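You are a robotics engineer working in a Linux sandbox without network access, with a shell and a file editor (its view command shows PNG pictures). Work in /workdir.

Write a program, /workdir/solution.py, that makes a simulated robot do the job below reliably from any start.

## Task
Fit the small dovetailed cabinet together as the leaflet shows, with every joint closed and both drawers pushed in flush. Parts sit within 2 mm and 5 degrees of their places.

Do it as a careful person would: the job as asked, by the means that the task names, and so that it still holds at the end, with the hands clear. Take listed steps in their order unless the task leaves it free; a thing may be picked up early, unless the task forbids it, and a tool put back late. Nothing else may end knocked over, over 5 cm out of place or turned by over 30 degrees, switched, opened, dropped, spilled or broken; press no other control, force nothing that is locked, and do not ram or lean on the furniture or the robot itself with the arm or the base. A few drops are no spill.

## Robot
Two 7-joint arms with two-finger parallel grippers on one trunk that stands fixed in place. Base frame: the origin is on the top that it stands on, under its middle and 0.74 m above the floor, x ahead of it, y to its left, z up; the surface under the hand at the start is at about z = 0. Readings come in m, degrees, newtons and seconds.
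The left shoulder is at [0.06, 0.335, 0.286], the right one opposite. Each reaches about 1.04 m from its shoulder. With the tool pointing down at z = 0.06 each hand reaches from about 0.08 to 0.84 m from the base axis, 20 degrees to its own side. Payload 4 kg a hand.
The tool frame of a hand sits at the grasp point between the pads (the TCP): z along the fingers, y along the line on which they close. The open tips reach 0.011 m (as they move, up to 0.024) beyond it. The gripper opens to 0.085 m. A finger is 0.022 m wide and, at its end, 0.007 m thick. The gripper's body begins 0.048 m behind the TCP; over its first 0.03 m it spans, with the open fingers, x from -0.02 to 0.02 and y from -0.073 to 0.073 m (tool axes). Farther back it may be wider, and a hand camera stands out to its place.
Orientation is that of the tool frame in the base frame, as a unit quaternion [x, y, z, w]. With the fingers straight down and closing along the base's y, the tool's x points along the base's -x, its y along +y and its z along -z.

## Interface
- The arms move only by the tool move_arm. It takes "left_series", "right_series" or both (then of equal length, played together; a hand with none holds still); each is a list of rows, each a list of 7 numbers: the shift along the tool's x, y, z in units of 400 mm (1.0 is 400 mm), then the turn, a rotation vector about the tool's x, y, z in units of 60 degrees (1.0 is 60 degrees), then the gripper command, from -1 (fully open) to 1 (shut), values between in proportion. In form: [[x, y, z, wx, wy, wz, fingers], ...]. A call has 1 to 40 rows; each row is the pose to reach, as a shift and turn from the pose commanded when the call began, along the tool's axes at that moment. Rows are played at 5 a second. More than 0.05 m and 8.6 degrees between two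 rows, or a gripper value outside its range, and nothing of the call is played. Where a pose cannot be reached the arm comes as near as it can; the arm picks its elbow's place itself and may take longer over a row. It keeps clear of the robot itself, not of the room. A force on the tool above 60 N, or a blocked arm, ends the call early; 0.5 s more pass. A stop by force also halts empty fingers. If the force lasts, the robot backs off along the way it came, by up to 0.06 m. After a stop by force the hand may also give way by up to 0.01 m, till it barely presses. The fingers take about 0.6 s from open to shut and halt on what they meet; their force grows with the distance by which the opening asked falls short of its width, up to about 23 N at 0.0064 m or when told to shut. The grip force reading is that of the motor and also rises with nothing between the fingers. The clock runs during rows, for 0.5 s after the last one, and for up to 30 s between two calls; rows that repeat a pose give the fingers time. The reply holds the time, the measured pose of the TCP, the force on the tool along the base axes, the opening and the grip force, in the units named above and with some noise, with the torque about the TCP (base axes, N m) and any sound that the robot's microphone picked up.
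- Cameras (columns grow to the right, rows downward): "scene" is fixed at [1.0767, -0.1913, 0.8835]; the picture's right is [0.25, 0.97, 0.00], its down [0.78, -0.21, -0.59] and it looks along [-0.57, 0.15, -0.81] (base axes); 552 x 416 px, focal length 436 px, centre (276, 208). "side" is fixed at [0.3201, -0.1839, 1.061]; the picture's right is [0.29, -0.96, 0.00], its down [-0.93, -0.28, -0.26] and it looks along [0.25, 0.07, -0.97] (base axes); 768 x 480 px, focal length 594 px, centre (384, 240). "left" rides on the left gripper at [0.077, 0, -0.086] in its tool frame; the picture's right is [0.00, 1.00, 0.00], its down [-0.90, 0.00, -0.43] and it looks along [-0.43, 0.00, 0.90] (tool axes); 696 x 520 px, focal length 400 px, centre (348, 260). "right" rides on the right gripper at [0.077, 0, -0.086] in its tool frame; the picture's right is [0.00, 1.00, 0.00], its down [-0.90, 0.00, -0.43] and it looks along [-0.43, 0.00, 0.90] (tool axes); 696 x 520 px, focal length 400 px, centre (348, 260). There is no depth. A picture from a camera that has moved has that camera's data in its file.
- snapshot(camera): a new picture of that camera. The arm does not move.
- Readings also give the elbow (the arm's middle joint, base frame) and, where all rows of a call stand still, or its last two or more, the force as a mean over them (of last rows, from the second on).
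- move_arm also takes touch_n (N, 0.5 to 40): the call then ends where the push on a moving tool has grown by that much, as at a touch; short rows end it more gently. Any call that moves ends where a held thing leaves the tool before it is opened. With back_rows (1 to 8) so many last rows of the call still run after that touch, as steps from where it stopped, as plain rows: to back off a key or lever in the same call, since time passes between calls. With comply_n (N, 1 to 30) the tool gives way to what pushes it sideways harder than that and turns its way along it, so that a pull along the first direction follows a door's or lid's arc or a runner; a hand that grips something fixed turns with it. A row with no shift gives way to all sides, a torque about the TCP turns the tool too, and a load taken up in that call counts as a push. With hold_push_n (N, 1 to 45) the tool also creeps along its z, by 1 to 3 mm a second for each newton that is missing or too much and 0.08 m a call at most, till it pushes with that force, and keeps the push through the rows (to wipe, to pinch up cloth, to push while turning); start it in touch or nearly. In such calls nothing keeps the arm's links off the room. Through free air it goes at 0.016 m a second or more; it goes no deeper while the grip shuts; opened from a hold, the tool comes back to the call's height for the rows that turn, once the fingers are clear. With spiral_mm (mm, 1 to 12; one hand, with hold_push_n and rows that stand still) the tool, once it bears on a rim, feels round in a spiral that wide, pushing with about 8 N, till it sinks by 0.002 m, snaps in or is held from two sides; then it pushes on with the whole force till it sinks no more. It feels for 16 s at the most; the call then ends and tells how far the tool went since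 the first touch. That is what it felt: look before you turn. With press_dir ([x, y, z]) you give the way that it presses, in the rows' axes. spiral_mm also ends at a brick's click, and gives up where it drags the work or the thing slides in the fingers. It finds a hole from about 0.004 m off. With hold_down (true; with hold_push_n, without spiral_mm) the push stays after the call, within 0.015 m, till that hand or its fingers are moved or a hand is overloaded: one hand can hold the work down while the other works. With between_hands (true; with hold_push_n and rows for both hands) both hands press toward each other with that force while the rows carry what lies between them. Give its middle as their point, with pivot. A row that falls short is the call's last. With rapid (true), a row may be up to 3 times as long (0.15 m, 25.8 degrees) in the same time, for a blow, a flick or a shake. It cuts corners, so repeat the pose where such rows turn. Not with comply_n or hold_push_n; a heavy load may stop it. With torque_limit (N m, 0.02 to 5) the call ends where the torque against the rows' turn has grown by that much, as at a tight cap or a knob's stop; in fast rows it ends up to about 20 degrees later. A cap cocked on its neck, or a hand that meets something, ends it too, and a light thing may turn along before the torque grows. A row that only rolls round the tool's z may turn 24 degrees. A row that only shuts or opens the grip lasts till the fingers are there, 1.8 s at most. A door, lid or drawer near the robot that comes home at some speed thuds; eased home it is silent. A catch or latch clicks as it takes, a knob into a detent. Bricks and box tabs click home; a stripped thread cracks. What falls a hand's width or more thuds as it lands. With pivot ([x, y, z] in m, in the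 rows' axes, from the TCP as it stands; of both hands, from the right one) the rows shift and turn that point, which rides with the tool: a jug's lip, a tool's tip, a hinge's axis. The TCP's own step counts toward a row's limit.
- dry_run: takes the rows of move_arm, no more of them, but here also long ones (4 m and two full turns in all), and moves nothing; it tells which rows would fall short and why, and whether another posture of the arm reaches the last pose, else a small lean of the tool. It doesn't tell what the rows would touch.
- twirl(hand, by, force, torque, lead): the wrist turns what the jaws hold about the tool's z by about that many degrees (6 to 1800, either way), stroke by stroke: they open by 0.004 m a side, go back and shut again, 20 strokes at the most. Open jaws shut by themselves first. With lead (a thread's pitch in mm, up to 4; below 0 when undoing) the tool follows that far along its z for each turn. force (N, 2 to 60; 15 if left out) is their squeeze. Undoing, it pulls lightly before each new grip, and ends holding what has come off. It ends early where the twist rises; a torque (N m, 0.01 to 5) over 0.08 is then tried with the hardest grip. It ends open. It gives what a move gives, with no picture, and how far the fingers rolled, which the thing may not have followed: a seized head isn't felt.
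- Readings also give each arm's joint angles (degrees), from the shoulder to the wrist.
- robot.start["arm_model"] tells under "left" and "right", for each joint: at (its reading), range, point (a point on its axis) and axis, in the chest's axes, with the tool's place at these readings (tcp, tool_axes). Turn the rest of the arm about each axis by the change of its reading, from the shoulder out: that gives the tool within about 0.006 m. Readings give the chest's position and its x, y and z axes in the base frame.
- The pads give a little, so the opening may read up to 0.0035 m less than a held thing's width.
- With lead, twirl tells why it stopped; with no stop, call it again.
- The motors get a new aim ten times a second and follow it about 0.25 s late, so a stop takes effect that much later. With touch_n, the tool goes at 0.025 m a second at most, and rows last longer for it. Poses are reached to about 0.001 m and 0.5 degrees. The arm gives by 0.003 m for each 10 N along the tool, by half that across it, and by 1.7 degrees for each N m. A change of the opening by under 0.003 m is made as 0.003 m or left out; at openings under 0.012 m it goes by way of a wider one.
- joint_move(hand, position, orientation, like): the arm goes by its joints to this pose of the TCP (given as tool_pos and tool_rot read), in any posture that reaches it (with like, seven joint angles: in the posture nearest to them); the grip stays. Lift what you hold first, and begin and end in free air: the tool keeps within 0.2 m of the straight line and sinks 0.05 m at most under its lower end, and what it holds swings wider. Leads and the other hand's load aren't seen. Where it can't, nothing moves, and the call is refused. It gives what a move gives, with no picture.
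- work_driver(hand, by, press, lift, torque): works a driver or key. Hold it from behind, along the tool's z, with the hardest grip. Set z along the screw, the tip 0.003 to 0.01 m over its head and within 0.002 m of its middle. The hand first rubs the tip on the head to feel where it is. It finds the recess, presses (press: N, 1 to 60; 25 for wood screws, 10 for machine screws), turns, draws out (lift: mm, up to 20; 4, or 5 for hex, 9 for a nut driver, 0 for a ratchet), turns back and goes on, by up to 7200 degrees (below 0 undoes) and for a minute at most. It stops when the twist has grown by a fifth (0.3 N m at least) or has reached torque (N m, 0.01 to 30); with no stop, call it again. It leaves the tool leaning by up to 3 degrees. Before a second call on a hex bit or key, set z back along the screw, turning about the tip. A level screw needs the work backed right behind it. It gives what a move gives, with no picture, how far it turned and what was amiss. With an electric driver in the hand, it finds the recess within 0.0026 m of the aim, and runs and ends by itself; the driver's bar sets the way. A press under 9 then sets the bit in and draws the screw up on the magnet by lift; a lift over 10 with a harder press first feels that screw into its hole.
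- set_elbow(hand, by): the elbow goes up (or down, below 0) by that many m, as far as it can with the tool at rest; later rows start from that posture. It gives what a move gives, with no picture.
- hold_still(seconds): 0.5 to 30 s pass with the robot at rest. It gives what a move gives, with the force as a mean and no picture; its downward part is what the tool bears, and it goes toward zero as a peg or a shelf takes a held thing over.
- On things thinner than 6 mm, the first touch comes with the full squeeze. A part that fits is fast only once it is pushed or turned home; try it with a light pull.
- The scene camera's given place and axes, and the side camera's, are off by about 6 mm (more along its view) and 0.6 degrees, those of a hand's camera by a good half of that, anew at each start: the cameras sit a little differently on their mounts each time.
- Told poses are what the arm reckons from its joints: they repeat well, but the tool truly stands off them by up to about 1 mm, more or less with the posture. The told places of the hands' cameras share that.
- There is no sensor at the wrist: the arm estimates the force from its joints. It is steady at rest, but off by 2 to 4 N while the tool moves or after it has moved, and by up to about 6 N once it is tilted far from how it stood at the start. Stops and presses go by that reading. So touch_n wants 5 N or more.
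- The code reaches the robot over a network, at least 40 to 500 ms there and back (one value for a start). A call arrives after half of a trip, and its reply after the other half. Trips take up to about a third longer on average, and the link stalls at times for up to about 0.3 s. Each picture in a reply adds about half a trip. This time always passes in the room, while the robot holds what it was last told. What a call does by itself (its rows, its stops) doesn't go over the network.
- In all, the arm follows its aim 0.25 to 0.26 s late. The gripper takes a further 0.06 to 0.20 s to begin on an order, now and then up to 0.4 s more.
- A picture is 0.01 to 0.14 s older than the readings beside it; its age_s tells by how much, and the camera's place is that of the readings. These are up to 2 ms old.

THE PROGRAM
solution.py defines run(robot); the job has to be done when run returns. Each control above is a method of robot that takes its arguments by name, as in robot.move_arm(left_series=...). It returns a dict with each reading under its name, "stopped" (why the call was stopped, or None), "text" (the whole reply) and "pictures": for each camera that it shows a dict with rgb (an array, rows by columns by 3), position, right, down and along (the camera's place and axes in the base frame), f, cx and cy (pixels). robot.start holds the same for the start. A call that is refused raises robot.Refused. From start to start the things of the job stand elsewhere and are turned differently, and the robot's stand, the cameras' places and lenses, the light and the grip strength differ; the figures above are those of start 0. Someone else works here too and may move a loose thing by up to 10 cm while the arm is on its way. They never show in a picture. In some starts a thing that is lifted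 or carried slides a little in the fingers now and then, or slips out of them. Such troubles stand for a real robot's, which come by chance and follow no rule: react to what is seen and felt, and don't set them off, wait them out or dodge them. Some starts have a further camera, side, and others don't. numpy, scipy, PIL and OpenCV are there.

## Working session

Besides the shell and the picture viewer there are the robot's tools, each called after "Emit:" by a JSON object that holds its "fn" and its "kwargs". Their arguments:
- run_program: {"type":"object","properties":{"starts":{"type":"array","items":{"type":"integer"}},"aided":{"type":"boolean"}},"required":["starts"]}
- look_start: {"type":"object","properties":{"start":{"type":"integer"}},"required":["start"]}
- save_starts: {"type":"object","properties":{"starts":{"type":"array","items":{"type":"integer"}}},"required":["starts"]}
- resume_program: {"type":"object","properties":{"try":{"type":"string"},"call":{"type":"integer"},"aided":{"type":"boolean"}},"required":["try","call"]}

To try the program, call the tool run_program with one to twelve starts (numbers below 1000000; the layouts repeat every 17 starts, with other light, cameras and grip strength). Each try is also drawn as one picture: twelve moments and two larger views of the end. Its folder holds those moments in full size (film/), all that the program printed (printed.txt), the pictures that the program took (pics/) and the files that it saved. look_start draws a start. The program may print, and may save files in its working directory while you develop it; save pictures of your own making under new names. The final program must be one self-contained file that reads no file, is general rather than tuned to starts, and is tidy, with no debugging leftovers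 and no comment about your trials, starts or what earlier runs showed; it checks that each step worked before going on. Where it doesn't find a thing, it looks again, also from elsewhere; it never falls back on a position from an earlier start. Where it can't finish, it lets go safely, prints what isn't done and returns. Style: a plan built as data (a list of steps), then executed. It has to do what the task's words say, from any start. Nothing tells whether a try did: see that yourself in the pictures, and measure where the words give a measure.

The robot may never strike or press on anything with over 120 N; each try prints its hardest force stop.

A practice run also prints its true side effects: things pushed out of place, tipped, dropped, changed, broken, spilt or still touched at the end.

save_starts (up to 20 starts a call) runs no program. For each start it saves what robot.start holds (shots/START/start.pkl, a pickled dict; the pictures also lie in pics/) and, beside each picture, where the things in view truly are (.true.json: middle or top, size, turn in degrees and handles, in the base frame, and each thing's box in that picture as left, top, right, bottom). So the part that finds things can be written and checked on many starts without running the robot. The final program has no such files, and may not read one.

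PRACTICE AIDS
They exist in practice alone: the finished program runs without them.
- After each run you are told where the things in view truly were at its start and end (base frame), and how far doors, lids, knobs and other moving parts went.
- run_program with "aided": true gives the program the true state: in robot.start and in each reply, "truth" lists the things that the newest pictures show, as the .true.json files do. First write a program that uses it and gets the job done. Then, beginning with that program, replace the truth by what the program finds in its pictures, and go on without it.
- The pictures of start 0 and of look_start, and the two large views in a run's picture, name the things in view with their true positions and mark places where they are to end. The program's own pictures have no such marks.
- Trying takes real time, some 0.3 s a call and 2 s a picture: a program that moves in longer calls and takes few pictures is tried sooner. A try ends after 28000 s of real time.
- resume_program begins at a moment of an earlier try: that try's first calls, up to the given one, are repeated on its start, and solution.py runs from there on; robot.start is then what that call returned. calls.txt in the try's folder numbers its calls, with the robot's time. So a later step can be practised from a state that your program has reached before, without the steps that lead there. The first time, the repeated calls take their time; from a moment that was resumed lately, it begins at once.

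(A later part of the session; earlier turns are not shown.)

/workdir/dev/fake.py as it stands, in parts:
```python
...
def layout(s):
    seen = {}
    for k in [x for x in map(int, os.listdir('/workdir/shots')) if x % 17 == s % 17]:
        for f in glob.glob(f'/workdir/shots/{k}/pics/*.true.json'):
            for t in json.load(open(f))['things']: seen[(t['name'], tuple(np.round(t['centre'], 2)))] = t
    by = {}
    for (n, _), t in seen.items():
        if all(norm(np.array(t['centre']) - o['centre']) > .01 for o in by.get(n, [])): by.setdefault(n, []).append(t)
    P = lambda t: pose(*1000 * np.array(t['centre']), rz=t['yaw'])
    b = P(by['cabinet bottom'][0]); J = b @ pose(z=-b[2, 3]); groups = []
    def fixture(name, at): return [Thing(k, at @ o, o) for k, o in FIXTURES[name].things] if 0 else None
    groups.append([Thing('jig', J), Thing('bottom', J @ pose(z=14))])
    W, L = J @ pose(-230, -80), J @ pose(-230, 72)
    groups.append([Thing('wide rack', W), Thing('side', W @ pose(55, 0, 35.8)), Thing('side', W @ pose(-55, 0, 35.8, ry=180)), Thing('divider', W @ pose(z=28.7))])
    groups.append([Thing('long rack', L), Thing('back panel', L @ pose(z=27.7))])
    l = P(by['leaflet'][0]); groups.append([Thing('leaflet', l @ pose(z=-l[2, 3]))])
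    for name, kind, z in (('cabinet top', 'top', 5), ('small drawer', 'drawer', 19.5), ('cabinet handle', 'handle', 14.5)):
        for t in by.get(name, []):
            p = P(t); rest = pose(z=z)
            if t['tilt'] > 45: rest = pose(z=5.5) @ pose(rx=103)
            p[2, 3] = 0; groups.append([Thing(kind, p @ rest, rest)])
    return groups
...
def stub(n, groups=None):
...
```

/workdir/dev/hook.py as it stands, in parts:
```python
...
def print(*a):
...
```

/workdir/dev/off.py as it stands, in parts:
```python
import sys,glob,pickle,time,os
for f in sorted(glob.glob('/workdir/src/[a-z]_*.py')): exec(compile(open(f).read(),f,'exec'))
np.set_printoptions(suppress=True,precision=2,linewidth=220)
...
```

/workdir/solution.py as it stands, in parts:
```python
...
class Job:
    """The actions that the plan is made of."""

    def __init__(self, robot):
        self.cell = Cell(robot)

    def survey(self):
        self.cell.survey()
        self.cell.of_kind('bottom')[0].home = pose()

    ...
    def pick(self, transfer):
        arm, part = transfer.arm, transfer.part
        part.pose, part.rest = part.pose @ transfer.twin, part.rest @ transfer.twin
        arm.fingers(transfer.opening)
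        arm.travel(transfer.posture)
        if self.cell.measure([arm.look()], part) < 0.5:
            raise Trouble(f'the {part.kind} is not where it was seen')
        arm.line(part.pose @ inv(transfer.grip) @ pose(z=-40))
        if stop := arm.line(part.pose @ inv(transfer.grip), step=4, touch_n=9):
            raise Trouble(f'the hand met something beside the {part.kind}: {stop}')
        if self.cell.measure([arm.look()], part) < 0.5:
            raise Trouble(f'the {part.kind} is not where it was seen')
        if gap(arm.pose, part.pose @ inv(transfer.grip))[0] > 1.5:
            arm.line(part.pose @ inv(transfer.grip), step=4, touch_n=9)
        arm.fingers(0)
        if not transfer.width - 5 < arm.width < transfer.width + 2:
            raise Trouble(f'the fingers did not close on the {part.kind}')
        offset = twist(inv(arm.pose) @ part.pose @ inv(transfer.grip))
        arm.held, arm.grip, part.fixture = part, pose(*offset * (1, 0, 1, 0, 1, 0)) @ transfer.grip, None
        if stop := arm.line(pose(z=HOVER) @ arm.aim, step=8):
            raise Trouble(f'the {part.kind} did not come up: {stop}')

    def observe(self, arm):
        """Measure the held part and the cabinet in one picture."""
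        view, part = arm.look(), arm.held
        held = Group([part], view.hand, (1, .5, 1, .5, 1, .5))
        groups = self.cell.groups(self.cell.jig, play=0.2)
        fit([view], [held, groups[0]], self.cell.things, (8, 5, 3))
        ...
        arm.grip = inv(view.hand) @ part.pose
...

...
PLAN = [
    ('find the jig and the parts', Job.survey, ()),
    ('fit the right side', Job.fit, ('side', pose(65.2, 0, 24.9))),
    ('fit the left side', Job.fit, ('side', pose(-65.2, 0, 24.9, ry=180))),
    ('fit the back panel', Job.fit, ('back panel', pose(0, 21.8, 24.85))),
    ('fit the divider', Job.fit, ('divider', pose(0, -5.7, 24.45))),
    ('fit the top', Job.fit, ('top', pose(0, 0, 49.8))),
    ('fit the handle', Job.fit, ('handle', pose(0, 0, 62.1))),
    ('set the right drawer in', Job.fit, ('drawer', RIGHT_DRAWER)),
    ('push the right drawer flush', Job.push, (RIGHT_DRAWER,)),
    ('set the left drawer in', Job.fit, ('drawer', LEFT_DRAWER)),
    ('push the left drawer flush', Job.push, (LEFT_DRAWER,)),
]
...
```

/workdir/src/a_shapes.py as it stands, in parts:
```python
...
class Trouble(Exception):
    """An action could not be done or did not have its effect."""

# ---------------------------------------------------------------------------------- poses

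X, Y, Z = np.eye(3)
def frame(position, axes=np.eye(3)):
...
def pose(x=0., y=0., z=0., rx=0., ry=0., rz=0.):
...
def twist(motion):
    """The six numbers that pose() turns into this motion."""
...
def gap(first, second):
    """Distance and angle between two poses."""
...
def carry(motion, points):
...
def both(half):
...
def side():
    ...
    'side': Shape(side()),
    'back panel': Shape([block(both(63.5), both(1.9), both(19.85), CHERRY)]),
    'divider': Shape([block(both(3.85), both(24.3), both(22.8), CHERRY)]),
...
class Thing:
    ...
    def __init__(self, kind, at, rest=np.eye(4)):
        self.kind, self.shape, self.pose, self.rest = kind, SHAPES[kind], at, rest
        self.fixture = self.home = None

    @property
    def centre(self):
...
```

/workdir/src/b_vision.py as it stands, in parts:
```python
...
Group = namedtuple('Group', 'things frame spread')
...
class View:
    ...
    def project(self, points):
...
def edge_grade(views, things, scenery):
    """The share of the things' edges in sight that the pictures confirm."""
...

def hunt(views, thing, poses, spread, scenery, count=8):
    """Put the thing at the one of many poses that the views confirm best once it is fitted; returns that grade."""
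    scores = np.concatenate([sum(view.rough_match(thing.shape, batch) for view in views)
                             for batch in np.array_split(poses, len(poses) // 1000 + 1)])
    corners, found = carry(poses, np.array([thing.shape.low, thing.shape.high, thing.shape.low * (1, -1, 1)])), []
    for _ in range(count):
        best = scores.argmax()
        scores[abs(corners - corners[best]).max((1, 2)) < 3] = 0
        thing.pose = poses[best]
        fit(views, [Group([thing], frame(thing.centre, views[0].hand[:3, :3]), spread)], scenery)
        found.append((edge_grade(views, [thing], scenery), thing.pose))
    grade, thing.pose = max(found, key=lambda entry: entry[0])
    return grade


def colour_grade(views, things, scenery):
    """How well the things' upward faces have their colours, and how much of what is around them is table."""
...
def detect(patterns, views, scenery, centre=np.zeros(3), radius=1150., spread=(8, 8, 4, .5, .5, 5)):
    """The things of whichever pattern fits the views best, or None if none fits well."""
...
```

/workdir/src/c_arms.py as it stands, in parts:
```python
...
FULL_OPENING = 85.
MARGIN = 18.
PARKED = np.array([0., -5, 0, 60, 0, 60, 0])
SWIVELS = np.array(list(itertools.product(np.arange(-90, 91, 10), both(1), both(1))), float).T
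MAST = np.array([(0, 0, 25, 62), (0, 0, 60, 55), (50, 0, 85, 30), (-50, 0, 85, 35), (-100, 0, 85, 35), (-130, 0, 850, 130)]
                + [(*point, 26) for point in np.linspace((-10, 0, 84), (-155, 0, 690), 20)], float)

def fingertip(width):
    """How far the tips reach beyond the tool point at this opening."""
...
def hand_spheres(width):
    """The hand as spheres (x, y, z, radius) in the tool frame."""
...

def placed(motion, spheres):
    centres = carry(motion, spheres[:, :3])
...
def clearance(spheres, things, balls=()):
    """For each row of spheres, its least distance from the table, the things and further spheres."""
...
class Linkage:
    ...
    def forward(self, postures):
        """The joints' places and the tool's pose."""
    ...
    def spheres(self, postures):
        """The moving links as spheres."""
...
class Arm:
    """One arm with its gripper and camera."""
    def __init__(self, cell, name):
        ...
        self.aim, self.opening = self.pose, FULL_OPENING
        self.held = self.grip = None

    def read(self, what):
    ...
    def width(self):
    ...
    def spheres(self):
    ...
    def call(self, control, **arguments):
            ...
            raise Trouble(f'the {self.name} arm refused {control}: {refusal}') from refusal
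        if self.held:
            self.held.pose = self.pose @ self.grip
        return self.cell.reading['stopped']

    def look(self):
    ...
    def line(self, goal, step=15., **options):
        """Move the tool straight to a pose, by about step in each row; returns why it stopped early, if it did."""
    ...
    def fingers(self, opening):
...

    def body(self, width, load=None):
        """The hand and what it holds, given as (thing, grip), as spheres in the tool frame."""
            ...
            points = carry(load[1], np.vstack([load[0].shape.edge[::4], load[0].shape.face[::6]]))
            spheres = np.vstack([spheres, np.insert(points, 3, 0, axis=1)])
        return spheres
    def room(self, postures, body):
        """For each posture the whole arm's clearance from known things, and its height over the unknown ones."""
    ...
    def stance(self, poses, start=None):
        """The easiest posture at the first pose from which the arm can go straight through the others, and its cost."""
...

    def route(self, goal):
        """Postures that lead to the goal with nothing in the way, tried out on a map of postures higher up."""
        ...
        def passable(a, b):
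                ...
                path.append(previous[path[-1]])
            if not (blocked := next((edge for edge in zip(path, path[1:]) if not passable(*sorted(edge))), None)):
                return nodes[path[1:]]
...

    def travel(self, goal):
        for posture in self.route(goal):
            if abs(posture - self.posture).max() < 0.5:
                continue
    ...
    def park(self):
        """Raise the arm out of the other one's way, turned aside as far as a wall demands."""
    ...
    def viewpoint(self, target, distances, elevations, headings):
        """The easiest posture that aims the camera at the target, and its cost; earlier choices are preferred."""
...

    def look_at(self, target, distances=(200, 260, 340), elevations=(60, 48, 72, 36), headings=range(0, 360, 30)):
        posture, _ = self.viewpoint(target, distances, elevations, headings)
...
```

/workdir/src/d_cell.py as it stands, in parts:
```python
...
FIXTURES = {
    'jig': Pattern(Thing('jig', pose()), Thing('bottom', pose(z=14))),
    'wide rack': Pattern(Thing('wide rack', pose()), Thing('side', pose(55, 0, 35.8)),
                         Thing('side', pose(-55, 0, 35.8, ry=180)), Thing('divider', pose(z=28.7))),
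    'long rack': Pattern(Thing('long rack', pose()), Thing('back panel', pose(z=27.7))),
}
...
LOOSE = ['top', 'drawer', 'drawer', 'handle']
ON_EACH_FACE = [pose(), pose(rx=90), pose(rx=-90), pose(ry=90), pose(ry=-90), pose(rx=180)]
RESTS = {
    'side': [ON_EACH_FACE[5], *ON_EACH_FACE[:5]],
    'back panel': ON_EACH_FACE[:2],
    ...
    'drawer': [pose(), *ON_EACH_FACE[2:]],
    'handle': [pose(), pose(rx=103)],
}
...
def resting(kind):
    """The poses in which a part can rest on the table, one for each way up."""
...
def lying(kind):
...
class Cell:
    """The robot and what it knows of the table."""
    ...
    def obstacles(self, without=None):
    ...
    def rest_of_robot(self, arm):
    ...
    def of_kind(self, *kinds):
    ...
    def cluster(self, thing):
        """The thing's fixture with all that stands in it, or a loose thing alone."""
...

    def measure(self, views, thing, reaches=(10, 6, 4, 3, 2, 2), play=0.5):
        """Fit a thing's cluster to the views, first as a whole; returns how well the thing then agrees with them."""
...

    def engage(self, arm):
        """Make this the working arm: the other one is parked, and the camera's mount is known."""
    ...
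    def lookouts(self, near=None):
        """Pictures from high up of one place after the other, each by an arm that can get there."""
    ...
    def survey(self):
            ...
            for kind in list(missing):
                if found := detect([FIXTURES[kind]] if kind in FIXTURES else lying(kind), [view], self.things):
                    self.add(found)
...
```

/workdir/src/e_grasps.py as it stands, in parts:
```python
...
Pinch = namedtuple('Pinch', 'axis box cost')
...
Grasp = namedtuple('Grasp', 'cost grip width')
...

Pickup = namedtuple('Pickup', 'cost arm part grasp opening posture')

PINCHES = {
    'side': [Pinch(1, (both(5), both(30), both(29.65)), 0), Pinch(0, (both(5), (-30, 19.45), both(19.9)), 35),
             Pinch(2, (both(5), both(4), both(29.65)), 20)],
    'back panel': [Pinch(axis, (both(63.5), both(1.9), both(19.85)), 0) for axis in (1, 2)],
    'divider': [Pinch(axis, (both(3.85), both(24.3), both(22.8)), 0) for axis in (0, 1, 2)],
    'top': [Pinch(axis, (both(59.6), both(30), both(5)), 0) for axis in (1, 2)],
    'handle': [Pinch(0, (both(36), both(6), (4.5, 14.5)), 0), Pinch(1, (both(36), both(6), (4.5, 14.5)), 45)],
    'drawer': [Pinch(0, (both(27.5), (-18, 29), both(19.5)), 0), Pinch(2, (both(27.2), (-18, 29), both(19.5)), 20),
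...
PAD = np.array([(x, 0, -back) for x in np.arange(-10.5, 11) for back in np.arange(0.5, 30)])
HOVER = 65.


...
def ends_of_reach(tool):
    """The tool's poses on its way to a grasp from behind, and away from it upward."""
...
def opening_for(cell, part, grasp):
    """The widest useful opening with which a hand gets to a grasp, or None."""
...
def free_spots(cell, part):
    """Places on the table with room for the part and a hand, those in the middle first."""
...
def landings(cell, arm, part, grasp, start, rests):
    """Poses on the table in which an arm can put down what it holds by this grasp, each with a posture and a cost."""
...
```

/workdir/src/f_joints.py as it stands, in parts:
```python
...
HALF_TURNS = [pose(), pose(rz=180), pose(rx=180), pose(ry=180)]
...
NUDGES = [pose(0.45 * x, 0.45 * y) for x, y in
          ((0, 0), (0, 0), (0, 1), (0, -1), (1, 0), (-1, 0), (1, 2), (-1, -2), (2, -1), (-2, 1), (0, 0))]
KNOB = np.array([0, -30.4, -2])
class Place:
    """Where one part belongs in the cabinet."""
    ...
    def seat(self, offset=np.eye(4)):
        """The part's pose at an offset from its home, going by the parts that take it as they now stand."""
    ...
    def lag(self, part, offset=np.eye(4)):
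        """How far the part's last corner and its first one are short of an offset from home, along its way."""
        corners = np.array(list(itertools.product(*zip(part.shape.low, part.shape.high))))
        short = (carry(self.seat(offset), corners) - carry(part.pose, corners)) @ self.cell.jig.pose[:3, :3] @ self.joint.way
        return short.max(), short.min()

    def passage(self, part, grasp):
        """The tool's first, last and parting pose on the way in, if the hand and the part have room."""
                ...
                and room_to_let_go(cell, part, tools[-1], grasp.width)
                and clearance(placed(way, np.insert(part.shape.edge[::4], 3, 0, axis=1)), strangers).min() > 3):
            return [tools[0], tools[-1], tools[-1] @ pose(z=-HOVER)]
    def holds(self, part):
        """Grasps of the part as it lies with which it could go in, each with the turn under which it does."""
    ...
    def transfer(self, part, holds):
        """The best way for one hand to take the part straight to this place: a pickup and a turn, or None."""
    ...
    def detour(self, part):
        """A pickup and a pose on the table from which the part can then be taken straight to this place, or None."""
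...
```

View /workdir/pics/v.png

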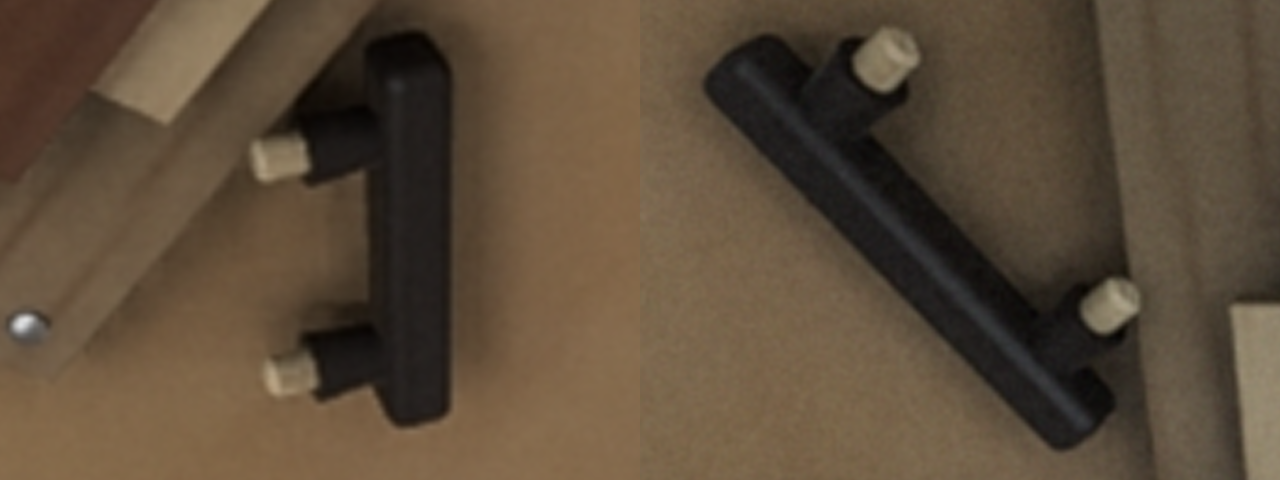

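```bash
cd /workdir; cat > src/g_job.py <<'E'


# -------------------------------------------------------------------------------- the job

class Job:
    """The actions that the plan is made of."""

    def __init__(self, robot):
        self.cell = Cell(robot)

    def survey(self):
        self.cell.survey()
        self.cell.of_kind('bottom')[0].home = pose()

    def fit(self, kind, home):
        place = Place(self.cell, kind, home)
        arm = self.fetch(place)
        self.insert(arm, place)
        self.release(arm, place)

    def fetch(self, place):
        """Get a part for this place into a hand, held so that it can go in; returns that arm."""
        cell = self.cell
        for _ in range(5):
            for part in cell.of_kind(*PINCHES):
                if part.doubtful:
                    cell.locate(part)
            ready = [part for part in place.spares if part.kind != 'top' or self.tell_front(part)]
            if transfers := [transfer for part in ready if (transfer := place.transfer(part, place.holds(part)))]:
                pickup, twin = min(transfers, key=lambda transfer: transfer[0].cost)
                self.pick(pickup, twin)
                return pickup.arm
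            if detour := first(map(place.detour, place.spares)):
                self.pick(detour[0])
                self.put_down(detour[0].arm, detour[1])
            elif stroke := first(rake(cell, part) for part in place.spares):
                self.draw(stroke)
            else:
                break
        raise Trouble(f'no hand can take the {place.kind} to its place')

    def tell_front(self, top):
        """Find the long edge of the top at which its groove comes out, and make that its front."""
        if not top.front_known and top.pose[2, 2] > 0.9:
            shades = {}
            for turn in HALF_TURNS[:2]:
                edge = top.pose @ turn @ pose(y=-30, z=-3.3)
                heading = np.degrees(np.arctan2(edge[1, 1], edge[0, 1]))
                view = self.cell.look_at(edge[:3, 3], (190, 240, 300), (40, 50, 30), heading + np.array([0, 20, -20]))
                if view:
                    if not self.cell.measure([view], top):
                        raise Trouble('the top is not where it was seen')
                    print('NOTCH', twist(turn)[5], notch_shade(view, top.pose @ turn), top.pose[:2, 0])
                    top.front_known = True
        return top.front_known

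    def pick(self, pickup, twin=np.eye(4)):
        cell, arm, part, grasp = self.cell, pickup.arm, pickup.part, pickup.grasp

        def sighted():
            if not cell.measure([arm.look()], part):
                raise Trouble(f'the {part.kind} is not where it was seen')
            if not opening_for(cell, part, grasp):
                raise Trouble(f'the fingers have no room at the {part.kind}')
            return part.pose @ inv(grasp.grip)

        cell.engage(arm)
        arm.fingers(pickup.opening)
        arm.travel(pickup.posture)
        tool = sighted()
        arm.advance(tool @ pose(z=-35), 10)
        arm.advance(tool, 4)
        tool = sighted()
        if gap(arm.pose, tool)[0] > 1.5:
            arm.advance(tool, 4)
        arm.fingers(0)
        if not grasp.width - 4 < arm.width < grasp.width + 2:
            arm.fingers(pickup.opening)
            raise Trouble(f'the fingers did not close on the {part.kind}')
        offset = twist(inv(arm.pose) @ part.pose @ inv(grasp.grip))
        arm.take(part, pose(*offset * (1, 0, 1, 0, 1, 0)) @ grasp.grip @ twin)
        arm.trail = [pose(z=HOVER) @ arm.aim]
        arm.back_out()

    def put_down(self, arm, spot):
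        part = arm.held
        arm.travel(arm.posture_for(ends_of_reach(spot @ inv(arm.grip))[::-1]))
        with contextlib.suppress(Trouble):
            arm.follow(arm.look())
        for height, step in ((12, 8), (-4, 1.5)):
            if arm.line(pose(z=height) @ spot @ inv(arm.grip), step, touch_n=6):
                break
        arm.line(frame(arm.pose[:3, 3], arm.aim[:3, :3]))
        arm.let_go()
        part.pose, part.rest, part.doubtful = spot, spot, True

    def draw(self, stroke):
        """Draw a part over the table with the fingertips."""
        arm, part = stroke.arm, stroke.part
        self.cell.engage(arm)
        arm.fingers(RAKE_OPENING)
        arm.travel(stroke.posture)
        if not self.cell.measure([arm.look()], part):
            raise Trouble(f'the {part.kind} is not where it was seen')
        arm.advance(stroke.start, 4)
        arm.line(frame(stroke.shift) @ stroke.start, 5, touch_n=12)
        part.pose = frame(arm.aim[:3, 3] - stroke.start[:3, 3]) @ part.pose
        part.doubtful, part.front_known = True, False
        arm.trail = [pose(z=HOVER) @ arm.aim]
        arm.back_out()

    def observe(self, arm):
        """Measure the held part and the cabinet in one picture."""
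        view, groups = arm.look(), self.cell.groups(self.cell.jig, play=0.2)
        arm.follow(view)
        fit([view], groups[:1], self.cell.things, (8, 5, 3))
        fit([view], groups, self.cell.things, (3, 2, 2))

    def insert(self, arm, place):
        """Line the held part up by sight and feel it into its joint, a little aside each time that it catches."""
        part, joint = arm.held, place.joint

        def tool(offset):
            return place.seat(offset) @ inv(arm.grip)

        def way():
            if not (poses := place.passage(part, Grasp(0, arm.grip, arm.width))):
                raise Trouble(f'the {part.kind} is not held so that it can go in')
            return poses

        def goes_in(nudge):
            for offset in joint.entry:
                arm.trail.append(arm.aim)
                arm.line(tool(nudge @ offset), 1.2, touch_n=9)
                self.observe(arm)
                if place.lag(part, offset) > 1.8:
                    return False
            return True

        arm.travel(arm.posture_for(way()))
        self.observe(arm)
        for gate in joint.gates:
            way()
            arm.advance(tool(gate), 4)
        for nudge in NUDGES:
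            self.observe(arm)
            way()
            arm.line(tool(nudge @ joint.gates[-1]), 4)
            if goes_in(nudge):
                break
            arm.back_out(len(joint.gates))
        else:
            raise Trouble(f'the {part.kind} does not go in')
        if joint.way[2]:
            arm.line(tool(nudge @ pose(z=-3)), 1)
            arm.line(tool(nudge), 2)

    def release(self, arm, place):
        part = arm.held
        arm.let_go()
        part.fixture, part.home = self.cell.jig, place.home
        if not place.holds_part([arm.look()]):
            part.fixture, part.home, part.rest = None, None, part.pose
            raise Trouble(f'the {part.kind} does not sit right')

    def push(self, home):
        """Push a drawer flush with the shut fingertips on its knob, and check by sight."""
        cell, place = self.cell, Place(self.cell, 'drawer', home)
        drawer, choices = place.part, []

        def proud():
            return -(inv(place.seat()) @ drawer.pose)[1, 3]

        def tool(finger, short):
            return place.seat(pose(y=-short)) @ finger

        for arm, lean, turn in itertools.product(cell.arms, (10, 25, 40), (0, 180)):
            finger = pose(*KNOB, rx=lean) @ pose(rx=180) @ pose(rz=90 + turn)
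            finger = finger @ pose(x=-11 * np.sign(finger[1, 0]) * -1, z=-fingertip(0))
            way = [tool(finger, proud() + 6) @ pose(z=-HOVER), tool(finger, proud() + 6), tool(finger, 0)]
            if (clearance(placed(np.array(way), hand_spheres(0)), cell.obstacles(drawer), cell.stand).min() > 3
                    and clearance(placed(way[0], hand_spheres(FULL_OPENING)), cell.obstacles(), cell.stand) > 3):
                posture, cost = arm.stance(way)
                choices.append((cost + 60 * arm.parked + 0.5 * lean + 60 * (finger[1, 0] > 0), arm, posture, finger))
        cost, arm, posture, finger = min(choices, key=lambda choice: choice[0], default=(np.inf, None, None, None))
        if cost == np.inf:
            raise Trouble('no hand can get at the knob')
        cell.engage(arm)
        arm.travel(posture)
        slack = 0
        for _ in range(5):
            arm.fingers(0)
            arm.advance(tool(finger, proud() + 6), 5)
            arm.trail.append(arm.aim)
            arm.line(tool(finger, (2.5 if proud() > 6 else 0.1) - slack), 1.5, touch_n=9)
            reached = -(inv(place.seat()) @ arm.pose @ inv(finger))[1, 3]
            drawer.pose = drawer.pose @ pose(y=max(0, proud() - reached - slack))
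            arm.trail = [tool(finger, reached + 6) @ pose(z=-HOVER), tool(finger, reached + 6)]
            arm.back_out()
            arm.fingers(FULL_OPENING)
            place.holds_part([arm.look()])
            print('PUSHED', reached, proud())
            if proud() < 0.7:
                return
            slack = np.clip(proud() - reached, -2, 2)
        raise Trouble('the drawer does not go flush')

    def recover(self):
        """Get the hands out of tight places and empty, and doubt where the loose parts are."""
        for arm in self.cell.arms:
            with contextlib.suppress(Trouble):
                arm.back_out()
            if arm.held:
                grasp = Grasp(0, arm.grip, arm.width)
                options = itertools.islice(landings(self.cell, arm, arm.held, grasp, arm.posture, resting(arm.held.kind)), 24)
                if option := min(options, key=lambda option: option[2], default=None):
                    self.put_down(arm, option[0])
        for part in self.cell.of_kind(*PINCHES):
            part.doubtful |= not part.fixture

    def withdraw(self):
        for arm in self.cell.arms:
            arm.park()

    def attempt(self, action, arguments):
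        """Do an action, starting it afresh after any trouble; returns the last trouble if it cannot be done."""
        problem = None
        for _ in range(ATTEMPTS):
            try:
                if problem:
                    self.recover()
                return action(self, *arguments)
            except Trouble as trouble:
                problem = trouble
                print(f'Trying again: {trouble}.')
        return problem


ATTEMPTS = 8
RIGHT_DRAWER, LEFT_DRAWER = pose(32, -12, 24.5), pose(-32, -12, 24.5)
PLAN = [
    ('find the jig and the parts', Job.survey, ()),
    ('fit the right side', Job.fit, ('side', pose(65.2, 0, 24.9))),
    ('fit the left side', Job.fit, ('side', pose(-65.2, 0, 24.9, ry=180))),
    ('fit the back panel', Job.fit, ('back panel', pose(0, 21.8, 24.85))),
    ('fit the divider', Job.fit, ('divider', pose(0, -5.7, 24.45))),
    ('fit the top', Job.fit, ('top', pose(0, 0, 49.8))),
    ('fit the handle', Job.fit, ('handle', pose(0, 0, 62.1))),
    ('set the right drawer in', Job.fit, ('drawer', RIGHT_DRAWER)),
    ('push the right drawer flush', Job.push, (RIGHT_DRAWER,)),
    ('set the left drawer in', Job.fit, ('drawer', LEFT_DRAWER)),
    ('push the left drawer flush', Job.push, (LEFT_DRAWER,)),
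    ('take the hands away', Job.withdraw, ()),
]


def run(robot):
    job = Job(robot)
    for index, (_, action, arguments) in enumerate(PLAN):
        if problem := job.attempt(action, arguments):
            job.attempt(Job.recover, ())
            job.attempt(Job.withdraw, ())
            print(f'Not done, because {problem}: {"; ".join(name for name, *_ in PLAN[index:])}.')
            return
    print('The cabinet is together.')
E
python3 - <<'E'
def sub(p,a,b,n=1):
    p='/workdir/src/'+p; s=open(p).read(); assert a in s,(p,a); open(p,'w').write(s.replace(a,b))
sub('g_job.py',"x=-11 * np.sign(finger[1, 0]) * -1,","x=-11 * np.sign(finger[1, 0]),")
sub('a_shapes.py',"        self.fixture = self.home = None\n","        self.fixture = self.home = None\n        self.doubtful = self.front_known = False\n")
sub('a_shapes.py','''# ---------------------------------------------------------------------------------- poses
''','''def first(candidates):
    """The first candidate that is something, or None."""
    return next(filter(None, candidates), None)


# ---------------------------------------------------------------------------------- poses
''')
# arms
sub('c_arms.py',"        self.held = self.grip = None\n","        self.held = self.grip = self.anchor = self.span = None\n        self.trail = []\n")
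sub('c_arms.py','''        if self.held:
            self.held.pose = self.pose @ self.grip
        return self.cell.reading['stopped']
''','''        if part := self.held:
            part.pose = self.pose @ self.grip
            if self.width < self.span - 2.5:
                self.held, self.aim, part.front_known = None, self.pose, False
                part.pose = part.rest = frame((*part.centre[:2], part.shape.high[2]), part.pose[:3, :3])
                raise Trouble(f'the {part.kind} slipped out of the {self.name} hand')
        return self.cell.reading['stopped']
''')
sub('c_arms.py','''    def body(self, width, load=None):''','''    def advance(self, goal, step):
        """Feel straight ahead into a tight place, and remember the way out."""
        self.trail.append(self.aim)
        if stop := self.line(goal, step, touch_n=9):
            raise Trouble(f'the {self.name} hand met something: {stop}')

    def back_out(self, keep=0):
        while len(self.trail) > keep:
            goal = self.trail.pop()
            if gap(self.aim, goal)[0] > 0.5 and (stop := self.line(goal, 8)):
                raise Trouble(f'the {self.name} hand does not come away: {stop}')

    def take(self, part, grip):
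        self.held, self.grip, self.anchor, self.span, part.fixture = part, grip, grip, self.width, None

    def let_go(self):
        self.held, self.trail = None, [self.aim @ pose(z=-HOVER)]
        self.fingers(self.width + 12)
        self.back_out()

    def follow(self, view):
        """Measure how the held part sits in the fingers, where it may have slid."""
        part, things = self.held, self.cell.things
        part.pose = view.hand @ self.anchor
        fit([view], [Group([part], view.hand, (.5, .3, .5, .3, .5, .3))], things, (4, 3, 2, 2))
        grade, still = edge_grade([view], [part], things), part.pose
        if grade < 0.8:
            slid = hunt([view], part, view.hand @ SLIDES @ self.anchor, (2, .3, 2, .3, 3, .3), things)
            if slid > grade + 0.1:
                grade, self.anchor = slid, inv(view.hand) @ part.pose
            else:
                part.pose = still
        self.grip = inv(view.hand) @ part.pose
        if grade < 0.45:
            raise Trouble(f'the {part.kind} is not to be made out in the hand')

    def body(self, width, load=None):''')
sub('c_arms.py','''    def route(self, goal):''','''    def posture_for(self, poses):
        if (posture := self.stance(poses)[0]) is None:
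            raise Trouble(f'the {self.name} arm does not reach')
        return posture

    def route(self, goal):''')
sub('c_arms.py','''    def travel(self, goal):
''','''    def travel(self, goal):
        self.back_out()
''')
sub('c_arms.py',"MARGIN = 18.\n","""MARGIN = 18.
HOVER = 65.
SLIDES = np.array([pose(x, 0, z, ry=turn) for x, z, turn in
                   itertools.product(np.arange(-15, 16, 1.5), np.arange(-9, 22, 1.5), np.arange(-54, 55, 3))])
""")
sub('c_arms.py',"""            if not (blocked := next((edge for edge in zip(path, path[1:]) if not passable(*sorted(edge))), None)):""","""            if not (blocked := first(edge for edge in zip(path, path[1:]) if not passable(*sorted(edge)))):""")
sub('e_grasps.py',"HOVER = 65.\n","RAKE_OPENING = 25.\n")
sub('e_grasps.py',"""Pinch(1, (both(36), both(6), (4.5, 14.5)), 45)],""","""Pinch(1, (both(36), both(6), (4.5, 14.5)), 45),
               Pinch(2, (both(14), both(6), (4.5, 14.5)), 20)],""")
sub('e_grasps.py',"Pickup = namedtuple('Pickup', 'cost arm part grasp opening posture')\n","Pickup = namedtuple('Pickup', 'cost arm part grasp opening posture')\nStroke = namedtuple('Stroke', 'cost arm part start shift posture')\n")
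open('/workdir/src/e_grasps.py','a').write('''

def rake(cell, part):
    """A stroke with the fingertips behind a part that draws it to a free spot, or None."""
    corners, others, strokes = carry(part.pose, part.shape.corners), cell.obstacles(part), []
    for spot in sorted(free_spots(cell, part), key=lambda spot: norm(spot - part.centre))[:12]:
        shift = (spot - part.centre) * (1, 1, 0)
        slides = np.array([frame(share * shift) for share in np.linspace(0, 1, 12)])
        if norm(shift) < 40 or clearance(np.insert(carry(slides[2:], corners + 2 * Z), 3, 0, axis=2), others).min() < 0:
            continue
        away = frame(part.centre * (1, 1, 0)) @ pose(rz=np.degrees(np.arctan2(-shift[1], -shift[0])))
        for lean, turn in itertools.product(range(0, 61, 10), (0, 180)):
            tool = pose(ry=-lean) @ pose(rx=180) @ pose(rz=turn)
            tool[2, 3] = max(2.5, corners[:, 2].max() - 12) - carry(tool, PAD + fingertip(RAKE_OPENING) * Z)[:, 2].min()
            start = first((at,) for behind in range(0, 150, 3) for at in [away @ frame(behind * X) @ tool]
                          if clearance(placed(at, hand_spheres(RAKE_OPENING) + (0, 0, 0, 6)) + (0, 0, 0, 0), [part], floor=False) > 0)[0]
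''')
E
grep -n "def clearance" -A16 src/c_arms.py | head -5
```

```text
43:def clearance(spheres, things, balls=()):
44-    """For each row of spheres, its least distance from the table, the things and further spheres."""
45-    centres, radii = spheres[..., :3], spheres[..., 3]
46-    least = centres[..., 2] - radii
47-    for thing in things:
```

```bash
cd /workdir; python3 - <<'E'
def sub(p,a,b,n=1):
    p='/workdir/src/'+p; s=open(p).read(); assert a in s,(p,a); open(p,'w').write(s.replace(a,b))
p='/workdir/src/e_grasps.py'; s=open(p).read(); s=s[:s.index('def rake(')]+'''def rake(cell, part):
    """A stroke with the fingertips behind a part that draws it to a free spot, or None."""
    corners, others, hand = carry(part.pose, part.shape.corners), cell.obstacles(part), hand_spheres(RAKE_OPENING)
    for spot in sorted(free_spots(cell, part), key=lambda spot: norm(spot - part.centre))[:12]:
        shift, strokes = (spot - part.centre) * (1, 1, 0), []
        slides = np.array([frame(share * shift) for share in np.linspace(0, 1, 12)])
        if norm(shift) < 40 or clearance(placed(slides[3:], as_spheres(corners + 2 * Z)), others).min() < 0:
            continue
        away = frame(part.centre * (1, 1, 0)) @ pose(rz=np.degrees(np.arctan2(-shift[1], -shift[0])))
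        for lean, turn in itertools.product(range(0, 61, 10), (0, 180)):
            tool = pose(ry=-lean) @ pose(rx=180) @ pose(rz=turn)
            tool[2, 3] = max(2.5, corners[:, 2].max() - 12) - carry(tool, PAD + fingertip(RAKE_OPENING) * Z)[:, 2].min()
            starts = away @ np.array([frame(behind * X) for behind in range(150, -30, -3)]) @ tool
            start = starts[max(0, (clearance(placed(starts, hand), [part]) > 2).argmin() - 3)]
            way = np.vstack([[pose(z=HOVER) @ start], slides @ start])
            if clearance(placed(way, hand), others, cell.stand).min() > 2:
                for arm in cell.arms:
                    posture, cost = arm.stance(way[[0, 1, 6, -1]])
                    strokes += [Stroke(cost + 0.5 * lean + 25 * arm.parked, arm, part, start, shift, posture)] * (cost < np.inf)
        if strokes:
            return min(strokes, key=lambda stroke: stroke.cost)
'''
open(p,'w').write(s)
sub('c_arms.py','''def placed(motion, spheres):''','''def as_spheres(points):
    return np.insert(points, 3, 0, axis=1)


def placed(motion, spheres):''')
sub('c_arms.py',"np.vstack([spheres, np.insert(points, 3, 0, axis=1)])","np.vstack([spheres, as_spheres(points)])")
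sub('f_joints.py',"np.insert(part.shape.edge[::4], 3, 0, axis=1)","as_spheres(part.shape.edge[::4])")
sub('f_joints.py','''        """How far the part's last corner and its first one are short of an offset from home, along its way."""''','''        """How far the part's last corner is short of an offset from home, along its way."""''')
sub('f_joints.py',"return short.max(), short.min()","return short.max()")
sub('f_joints.py','''    def passage(self, part, grasp):''','''    def holds_part(self, views):
        """Measure the part that was put here; returns whether it sits as far in as it was put."""
        cell, part = self.cell, self.part
        fit(views, cell.groups(part)[:1] + [Group([part], part.pose, (1, 2, 1, 1, 1, 1))], cell.things, (8, 6, 4, 3, 2, 2))
        home, turn = self.seat() @ inv(frame((0, 0, 0), self.home[:3, :3])), frame((0, 0, 0), self.home[:3, :3])
        error, grade = twist(inv(home) @ part.pose @ inv(turn)), edge_grade(views, [part], cell.things)
        print('SEATED', part.kind, error, round(grade, 2))
        across = abs(error[:3]) * (1 - self.joint.way.clip(0, 1))
        if grade < 0.5 or across.max() > 1.6 or abs(error[3:]).max() > 3.5:
            return False
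        part.pose = home @ pose(*error * (1, 1, 0, 0, 0, 1)) @ turn
        fit(views, cell.groups(part, play=0.3), cell.things, (3, 2, 2))
        return True

    def passage(self, part, grasp):''')
sub('d_cell.py',"'side': [ON_EACH_FACE[5], *ON_EACH_FACE[:5]],","'side': ON_EACH_FACE,")
sub('d_cell.py',"[pose(), pose(rx=90), pose(rx=-90), pose(ry=90), pose(ry=-90), pose(rx=180)]","[pose(), pose(rx=90), pose(rx=-90), pose(ry=90), pose(ry=-90), pose(ry=180)]")
sub('d_cell.py',"pose(rx=103)","pose(rx=90)")
p='/workdir/src/d_cell.py'; s=open(p).read()
a=s.index('    def measure('); b=s.index('    def engage(')
s=s[:a]+'''    def measure(self, views, thing):
        """Fit a thing's cluster to the views, first as a whole; returns whether the views confirm the thing."""
        before = {member: member.pose for member in self.cluster(thing)}
        groups = self.groups(thing)
        fit(views, groups[:1], self.things, (10, 6, 4))
        fit(views, groups, self.things, (3, 2, 2))
        grade = edge_grade(views, [thing], self.things)
        if grade < 0.75 and not thing.fixture:
            grade = tilt_to_fit(views, thing, grade, self.things)
        print('     measure', thing.kind, twist(thing.pose), 'grade %.2f' % grade)
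        if grade < 0.55:
            for member in before:
                member.pose = before[member]
        thing.doubtful = grade < 0.55
        return not thing.doubtful

    def look_at(self, target, *choices):
        """A picture of a point by whichever arm can aim its camera so, or None."""
        for arm in sorted(self.arms, key=lambda arm: arm.parked):
            arm.opening = FULL_OPENING
            if arm.viewpoint(target, *choices)[0] is not None:
                self.engage(arm)
                arm.fingers(FULL_OPENING)
                return arm.look_at(target, *choices)

    def locate(self, part):
        """Make sure where a part is: near where it was last seen, or else anywhere on the table."""
        def close_looks():
            for distances in ((240, 300, 380), (380, 460)):
                yield self.look_at(part.centre, distances, (68, 56, 78, 44), range(0, 360, 30))

        for view in filter(None, itertools.chain(close_looks(), self.lookouts(part.centre * (1, 1, 0)))):
            if self.measure([view], part):
                return
            if found := detect(lying(part.kind), [view], self.obstacles(part)):
                part.pose, part.rest, part.fixture, part.front_known = found[0].pose, found[0].rest, None, False
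                print('REFOUND', part.kind, twist(part.pose))
                if self.measure([view], part):
                    return
        raise Trouble(f'the {part.kind} is not to be seen')

'''+s[b:]
s=s.replace("detect([FIXTURES[kind]] if kind in FIXTURES else lying(kind), [view], self.things)","detect([FIXTURES[kind]] if kind in FIXTURES else lying(kind)[:2 if kind == 'handle' else 1], [view], self.things)")
open(p,'w').write(s)
sub('b_vision.py','''def colour_grade(''','''def tilt_to_fit(views, thing, grade, scenery):
    """Let a thing lie askew if the views confirm that clearly better than its grade so far; returns the grade then."""
    level = thing.pose
    fit(views, [Group([thing], frame(thing.centre), (4, 4, 3, 8, 8, 5))], scenery, (8, 5, 3, 2, 2))
    if (askew := edge_grade(views, [thing], scenery)) > grade + 0.1:
        thing.rest = thing.pose
        return askew
    thing.pose = level
    return grade


def notch_shade(view, board):
    """How bright a board's front edge is where a groove would come out, against the wood on either side."""
    points = [carry(board, np.array([(x + aside, -30, z) for x in (-2.5, -1, 1, 2.5) for z in (-3.6, -3.2, -2.8)])) for aside in (0, -10, 10)]
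    middle, left, right = (cv2.remap(view.light, view.project(patch)[0][None].astype(np.float32), None, cv2.INTER_LINEAR).mean((0, 1)) ** (1 / 2.2) for patch in points)
    return np.array([middle, left, right]) * 255


def colour_grade(''')
sub('b_vision.py','''def hunt(views, thing, poses, spread, scenery, count=8):
    """Put the thing at the one of many poses that the views confirm best once it is fitted; returns that grade."""
''','''def hunt(views, thing, poses, spread, scenery, count=8):
    """Put the thing at the one of many poses that the views confirm best once it is fitted; returns that grade.

    Of poses that look alike, the one nearest to where the thing was wins.
    """
    def remoteness(at):
        return 0.004 * norm(carry(at, landmarks) - was, axis=-1).mean(-1)

    landmarks = np.array([thing.shape.low, thing.shape.high, thing.shape.low * (1, -1, 1)])
    was = carry(thing.pose, landmarks)
''')
sub('b_vision.py','''len(poses) // 1000 + 1)])
    corners, found = carry(poses, np.array([thing.shape.low, thing.shape.high, thing.shape.low * (1, -1, 1)])), []''','''len(poses) // 1000 + 1)]) - remoteness(poses)
    corners, found = carry(poses, landmarks), []''')
sub('b_vision.py',"scores[abs(corners - corners[best]).max((1, 2)) < 3] = 0","scores[abs(corners - corners[best]).max((1, 2)) < 3] = -np.inf")
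sub('b_vision.py',"max(found, key=lambda entry: entry[0])","max(found, key=lambda entry: entry[0] - remoteness(entry[1]))")
sub('c_arms.py',"def look_at(self, target, distances=(200, 260, 340), elevations=(60, 48, 72, 36), headings=range(0, 360, 30)):","def look_at(self, target, distances, elevations, headings=range(0, 360, 30)):")
E
cat > dev/f1.py <<'E'
exec(open('/workdir/dev/fake.py').read())
G=globals(); P=print
def sim(n,groups=None,verbose=False):
    robot=stub(n,groups); t0=time.time(); out=[]
    def measure(c,v,t): t.doubtful=False; return True
    Cell.measure=measure; Cell.calibrate=lambda c,arm:setattr(arm.lens,'calibrated',True); G['notch_shade']=lambda *a:-1; Arm.follow=lambda a,v:None
    def pick(j,p,*a):
        out.append('%s:%s%d'%(p.part.kind[:4],p.arm.name[0],p.cost)+('' if a else '(detour)')); f=p.arm.fingers
        p.arm.fingers=lambda o:(robot.width.__setitem__(p.arm.name,p.grasp.width*(o==0)),f(o))
        try: _pick(j,p,*a)
        finally: del p.arm.fingers
    Job.pick=pick
    Job.draw=lambda j,s:(out.append('RAKE:%s%d %s'%(s.arm.name[0],s.cost,s.shift.round())),_draw(j,s))
    G['print']=lambda *a:out.append(a[0]) if a[0][:3] in ('Try','Not') else None
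    try: run(robot)
    except Exception: out.append(traceback.format_exc()[-600:])
    del G['print']; print(n,' '.join(out),robot.calls,'%.0fs'%(time.time()-t0),robot.notes,flush=True)
_pick,_draw=Job.pick,Job.draw
if __name__=='__main__':
    for n in map(int,sys.argv[1:]): sim(n)
E
sed -i 's/rest = pose(z=5.5) @ pose(rx=103)/rest = pose(z=8.6) @ pose(rx=103)/' dev/fake.py
(timeout 550 python3 dev/f1.py 0 1 2 3 4 5 6 7 8 > /tmp/a.txt 2>&1 & timeout 550 python3 dev/f1.py 9 10 11 12 13 14 15 16 > /tmp/b.txt 2>&1; wait); cat /tmp/a.txt /tmp/b.txt | cut -c1-520
```

```text
0 side:r34 side:r38 back:r21 divi:r32 top:l55 hand:l58 draw:r83 draw:r88 174 17s []
1 side:r51 side:r70 Trying again: the right arm has no free way. side:r66 back:r36 divi:r32 Trying again: the right arm has no free way. Trying again: the right arm has no free way. Trying again: the right arm has no free way. Trying again: the right arm has no free way. Trying again: the right arm has no free way. Trying again: the right arm has no free way. Trying again: the right arm has no free way. Trying again: the right arm has no free way. Not done, because the right arm has no free way: fit the top; fit th
2 side:r42 side:r41 back:r25 divi:r27 top:r54 hand:r55 draw:r65 draw:l93 175 13s []
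3 side:r45 side:r33 back:r25 divi:r27 top:l92 hand:r73 draw:r67 draw:r57 179 13s []
4 side:r39 side:r35 back:r26 divi:r27 top:r42 hand:r88 draw:r58 draw:r58 172 8s []
5 side:r46 side:r73 back:r33 divi:r28 top:r56 hand:r53 draw:r68 draw:l122 178 17s []
6 side:r43 side:r43 back:r30 divi:r28 top:r45 hand:r51 draw:r66 draw:l110 175 15s []
7 side:r39 side:r53 back:r35 divi:r48 top:r42 hand:r53 draw:r47 draw:r79 175 10s []
8 side:r36 side:r39 back:r22 divi:r32 Trying again: no hand can take the top to its place. Trying again: no hand can take the top to its place. Trying again: no hand can take the top to its place. Trying again: no hand can take the top to its place. Trying again: no hand can take the top to its place. Trying again: no hand can take the top to its place. Trying again: no hand can take the top to its place. Trying again: no hand can take the top to its place. Not done, because no hand can take the top to its place: f
9 side:r39 side:r41 back:r34 divi:r28 top:r53 hand:r44 draw:r58 draw:r65 172 7s []
10 side:r43 side:r40 back:r25 divi:r27 top:r65 hand:r61 draw:r58 draw:r113 170 13s []
11 side:r41 side:r43 back:r30 divi:r28 top:r43 hand:r42 draw:r83 draw:r115 173 17s []
12 side:r35 side:r39 back:r22 divi:r32 top:r39 hand:r43 draw:r89 draw:r130 173 34s []
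13 side:r39 side:r44 back:r35 divi:r35 top:r44 hand:r96 draw:r61 draw:r113 171 26s []
14 side:r48 side:r40 back:r26 divi:r30 top:l98 hand:l44 draw:l63 draw:l75 174 7s []
15 side:r50 side:r34 back:r26 divi:r30 top:r46 hand:r47 draw:r60 draw:r67 174 6s []
16 side:r42 side:r41 back:r34 divi:r28 top:r50 hand:r77(detour) hand:r98 draw:l98 draw:l68 194 26s []
```

```bash
cd /workdir; cat > /tmp/d.py <<'E'
__name__='x'
exec(open('/workdir/dev/f1.py').read())
_route=Arm.route
def route(a,goal):
    try: return _route(a,goal)
    except Trouble:
        body=a.body(max(a.width,a.opening),a.load); e=np.array([a.posture,goal]); P('  ROUTE',a.name,e.round(),a.room(e,body).round().tolist(),a.linkage.forward(e)[1][:,:3,3].round().tolist(),[o.posture.round() for o in a.cell.arms])
        for q in e:
            sp=np.vstack([a.linkage.spheres(q),placed(a.linkage.forward(q)[1],body)]); P('    ',[(t.kind,round(float(clearance(sp,[t])))) for t in a.cell.obstacles(a.held) if clearance(sp,[t])<clearance(sp,[])],'robot',clearance(sp,[],a.cell.rest_of_robot(a)).round(),'stand',clearance(sp,[],a.cell.stand).round(),'low',clearance(sp,[]).round())
        raise
Arm.route=route; ATTEMPTS=2
sim(1)
robot=stub(8); cell=Cell(robot); cell.survey(); part=cell.of_kind('top')[0]
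print(cell.arms[0].linkage.lengths)
corners, others, hand = carry(part.pose, part.shape.corners), cell.obstacles(part), hand_spheres(RAKE_OPENING)
for spot in sorted(free_spots(cell, part), key=lambda spot: norm(spot - part.centre))[:5]:
    shift=(spot - part.centre) * (1, 1, 0); slides = np.array([frame(share * shift) for share in np.linspace(0, 1, 12)])
    print(spot,clearance(placed(slides[3:], as_spheres(corners + 2 * Z)), others).min())
    away = frame(part.centre * (1, 1, 0)) @ pose(rz=np.degrees(np.arctan2(-shift[1], -shift[0])))
    for lean, turn in itertools.product(range(40, 81, 10), (0,180)):
        tool = pose(ry=-lean) @ pose(rx=180) @ pose(rz=turn)
        tool[2, 3] = max(2.5, corners[:, 2].max() - 12) - carry(tool, PAD + fingertip(RAKE_OPENING) * Z)[:, 2].min()
        starts = away @ np.array([frame(behind * X) for behind in range(150, -30, -3)]) @ tool
        start = starts[max(0, (clearance(placed(starts, hand), [part]) > 2).argmin() - 3)]
        way = np.vstack([[pose(z=HOVER) @ start], slides @ start])
        print('  ',lean,turn,start[:3,3].round(),clearance(placed(way, hand), others, cell.stand).min().round(1),[round(min(999,a.stance(way[[0,1,6,-1]])[1])) for a in cell.arms],[round(min(999,a.stance(way[[1]])[1])) for a in cell.arms],[round(norm(start[:3,3]-a.linkage.lengths[2]*start[:3,2]-a.linkage.shoulder)) for a in cell.arms])
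E
python3 /tmp/d.py 2>&1 | cut -c1-300 | head -50
```

```text
  ROUTE right [[ 66.  19.   0. 123.   6.  47.  20.]
 [102.  40.  30.  87. 152. -50.  27.]] [[51.0, 81.0], [10.0, 86.0]] [[195.0, -83.0, 131.0], [115.0, 242.0, 135.0]] [array([ 66.,  19.,   0., 123.,   6.,  47.,  20.]), array([  0.,  -5.,   0.,  60.,   0.,  60., 129.])]
     [('side', 51)] robot 64.0 stand 64.0 low 116.0
     [('side', 59)] robot 10.0 stand 10.0 low 121.0
  ROUTE right [[ 66.  18.  -0. 124.   0.  38. -66.]
 [138.  28.  -0. 120.  14.  55.  19.]] [[50.0, 82.0], [27.0, 61.0]] [[189.0, -30.0, 128.0], [-86.0, -115.0, 109.0]] [array([ 66.,  18.,  -0., 124.,   0.,  38., -66.]), array([  0.,  -5.,   0.,  60.,   0.,  60., 129.])]
     [('side', 50), ('side', 50)] robot 64.0 stand 64.0 low 117.0
     [] robot 27.0 stand 27.0 low 96.0
  ROUTE right [[ 69.  29.  -0. 100.   3.  48. -41.]
 [138.  28.  -0. 120.  14.  55.  19.]] [[62.0, 100.0], [27.0, 61.0]] [[238.0, 99.0, 146.0], [-86.0, -115.0, 109.0]] [array([ 69.,  29.,  -0., 100.,   3.,  48., -41.]), array([  0.,  -5.,   0.,  60.,   0.,  60., 129.])]
     [] robot 62.0 stand 62.0 low 135.0
     [] robot 27.0 stand 27.0 low 96.0
1 side:r51 side:r70 Trying again: the right arm has no free way. side:r66 back:r36 divi:r32 Trying again: the right arm has no free way. Trying again: the right arm has no free way. Not done, because the right arm has no free way: fit the top; fit the handle; set the right drawer in; push the right 
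[420.84 314.35 309.5 ]
[ 720. -240.    0.] 2.0
   40 0 [994. -19.  27.] 3.1 [999, 999] [999, 999] [802, 912]
   40 180 [994. -19.  27.] 3.1 [999, 999] [999, 999] [802, 912]
   50 0 [992. -21.  26.] 3.1 [999, 999] [999, 999] [767, 901]
   50 180 [1053.   28.   26.] 2.3 [999, 999] [999, 999] [837, 927]
   60 0 [994. -19.  23.] 3.0 [999, 999] [999, 999] [747, 898]
   60 180 [1053.   28.   23.] -22.6 [999, 999] [999, 999] [814, 921]
   70 0 [1053.   28.   20.] -5.6 [999, 999] [999, 999] [802, 921]
   70 180 [1053.   28.   20.] -47.4 [999, 999] [999, 999] [802, 921]
   80 0 [1053.   28.   17.] -27.0 [999, 999] [999, 999] [803, 928]
   80 180 [1053.   28.   17.] -71.5 [999, 999] [999, 999] [803, 928]
[ 720. -300.    0.] 2.0
   40 0 [991.  -6.  27.] 3.1 [999, 999] [999, 999] [816, 931]
   40 180 [991.  -6.  27.] 3.1 [999, 999] [999, 999] [816, 931]
   50 0 [991.  -6.  26.] 3.1 [999, 999] [999, 999] [787, 926]
   50 180 [1038.   44.   26.] 2.3 [999, 999] [999, 999] [843, 940]
   60 0 [993.  -4.  23.] 3.0 [999, 999] [999, 999] [770, 926]
   60 180 [1038.   44.   23.] -22.6 [999, 999] [999, 999] [823, 937]
   70 0 [1038.   44.   20.] -5.6 [999, 999] [999, 999] [813, 940]
   70 180 [1038.   44.   20.] -47.4 [999, 999] [999, 999] [813, 940]
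   80 0 [1038.   44.   17.] -27.0 [999, 999] [999, 999] [814, 949]
   80 180 [1038.   44.   17.] -71.5 [999, 999] [999, 999] [814, 949]
[ 660. -240.    0.] 2.0
   40 0 [994. -29.  27.] 3.1 [999, 999] [999, 999] [791, 897]
   40 180 [994. -29.  27.] 3.1 [999, 999] [999, 999] [791, 897]
   50 0 [992. -31.  26.] 3.1 [999, 999] [999, 999] [754, 881]
   50 180 [1063.   14.   26.] 2.3 [999, 999] [999, 999] [834, 918]
   60 0 [994. -29.  23.] 3.0 [999, 999] [999, 999] [733, 874]
   60 180 [1063.   14.   23.] -22.6 [999, 999] [999, 999] [809, 908]
   70 0 [1063.   14.   20.] -5.6 [999, 999] [999, 999] [796, 906]
   70 180 [1063.   14.   20.] -47.4 [999, 999] [999, 999] [796, 906]
   80 0 [1063.   14.   17.] -27.0 [999, 999] [999, 999] [796, 911]
   80 180 [1063.   14.   17.] -71.5 [999, 999] [999, 999] [796, 911]
[ 660. -300.    0.] 2.0
   40 0 [993. -17.  27.] 3.1 [999, 999] [999, 999] [803, 915]
   40 180 [993. -17.  27.] 3.1 [999, 999] [999, 999] [803, 915]
```

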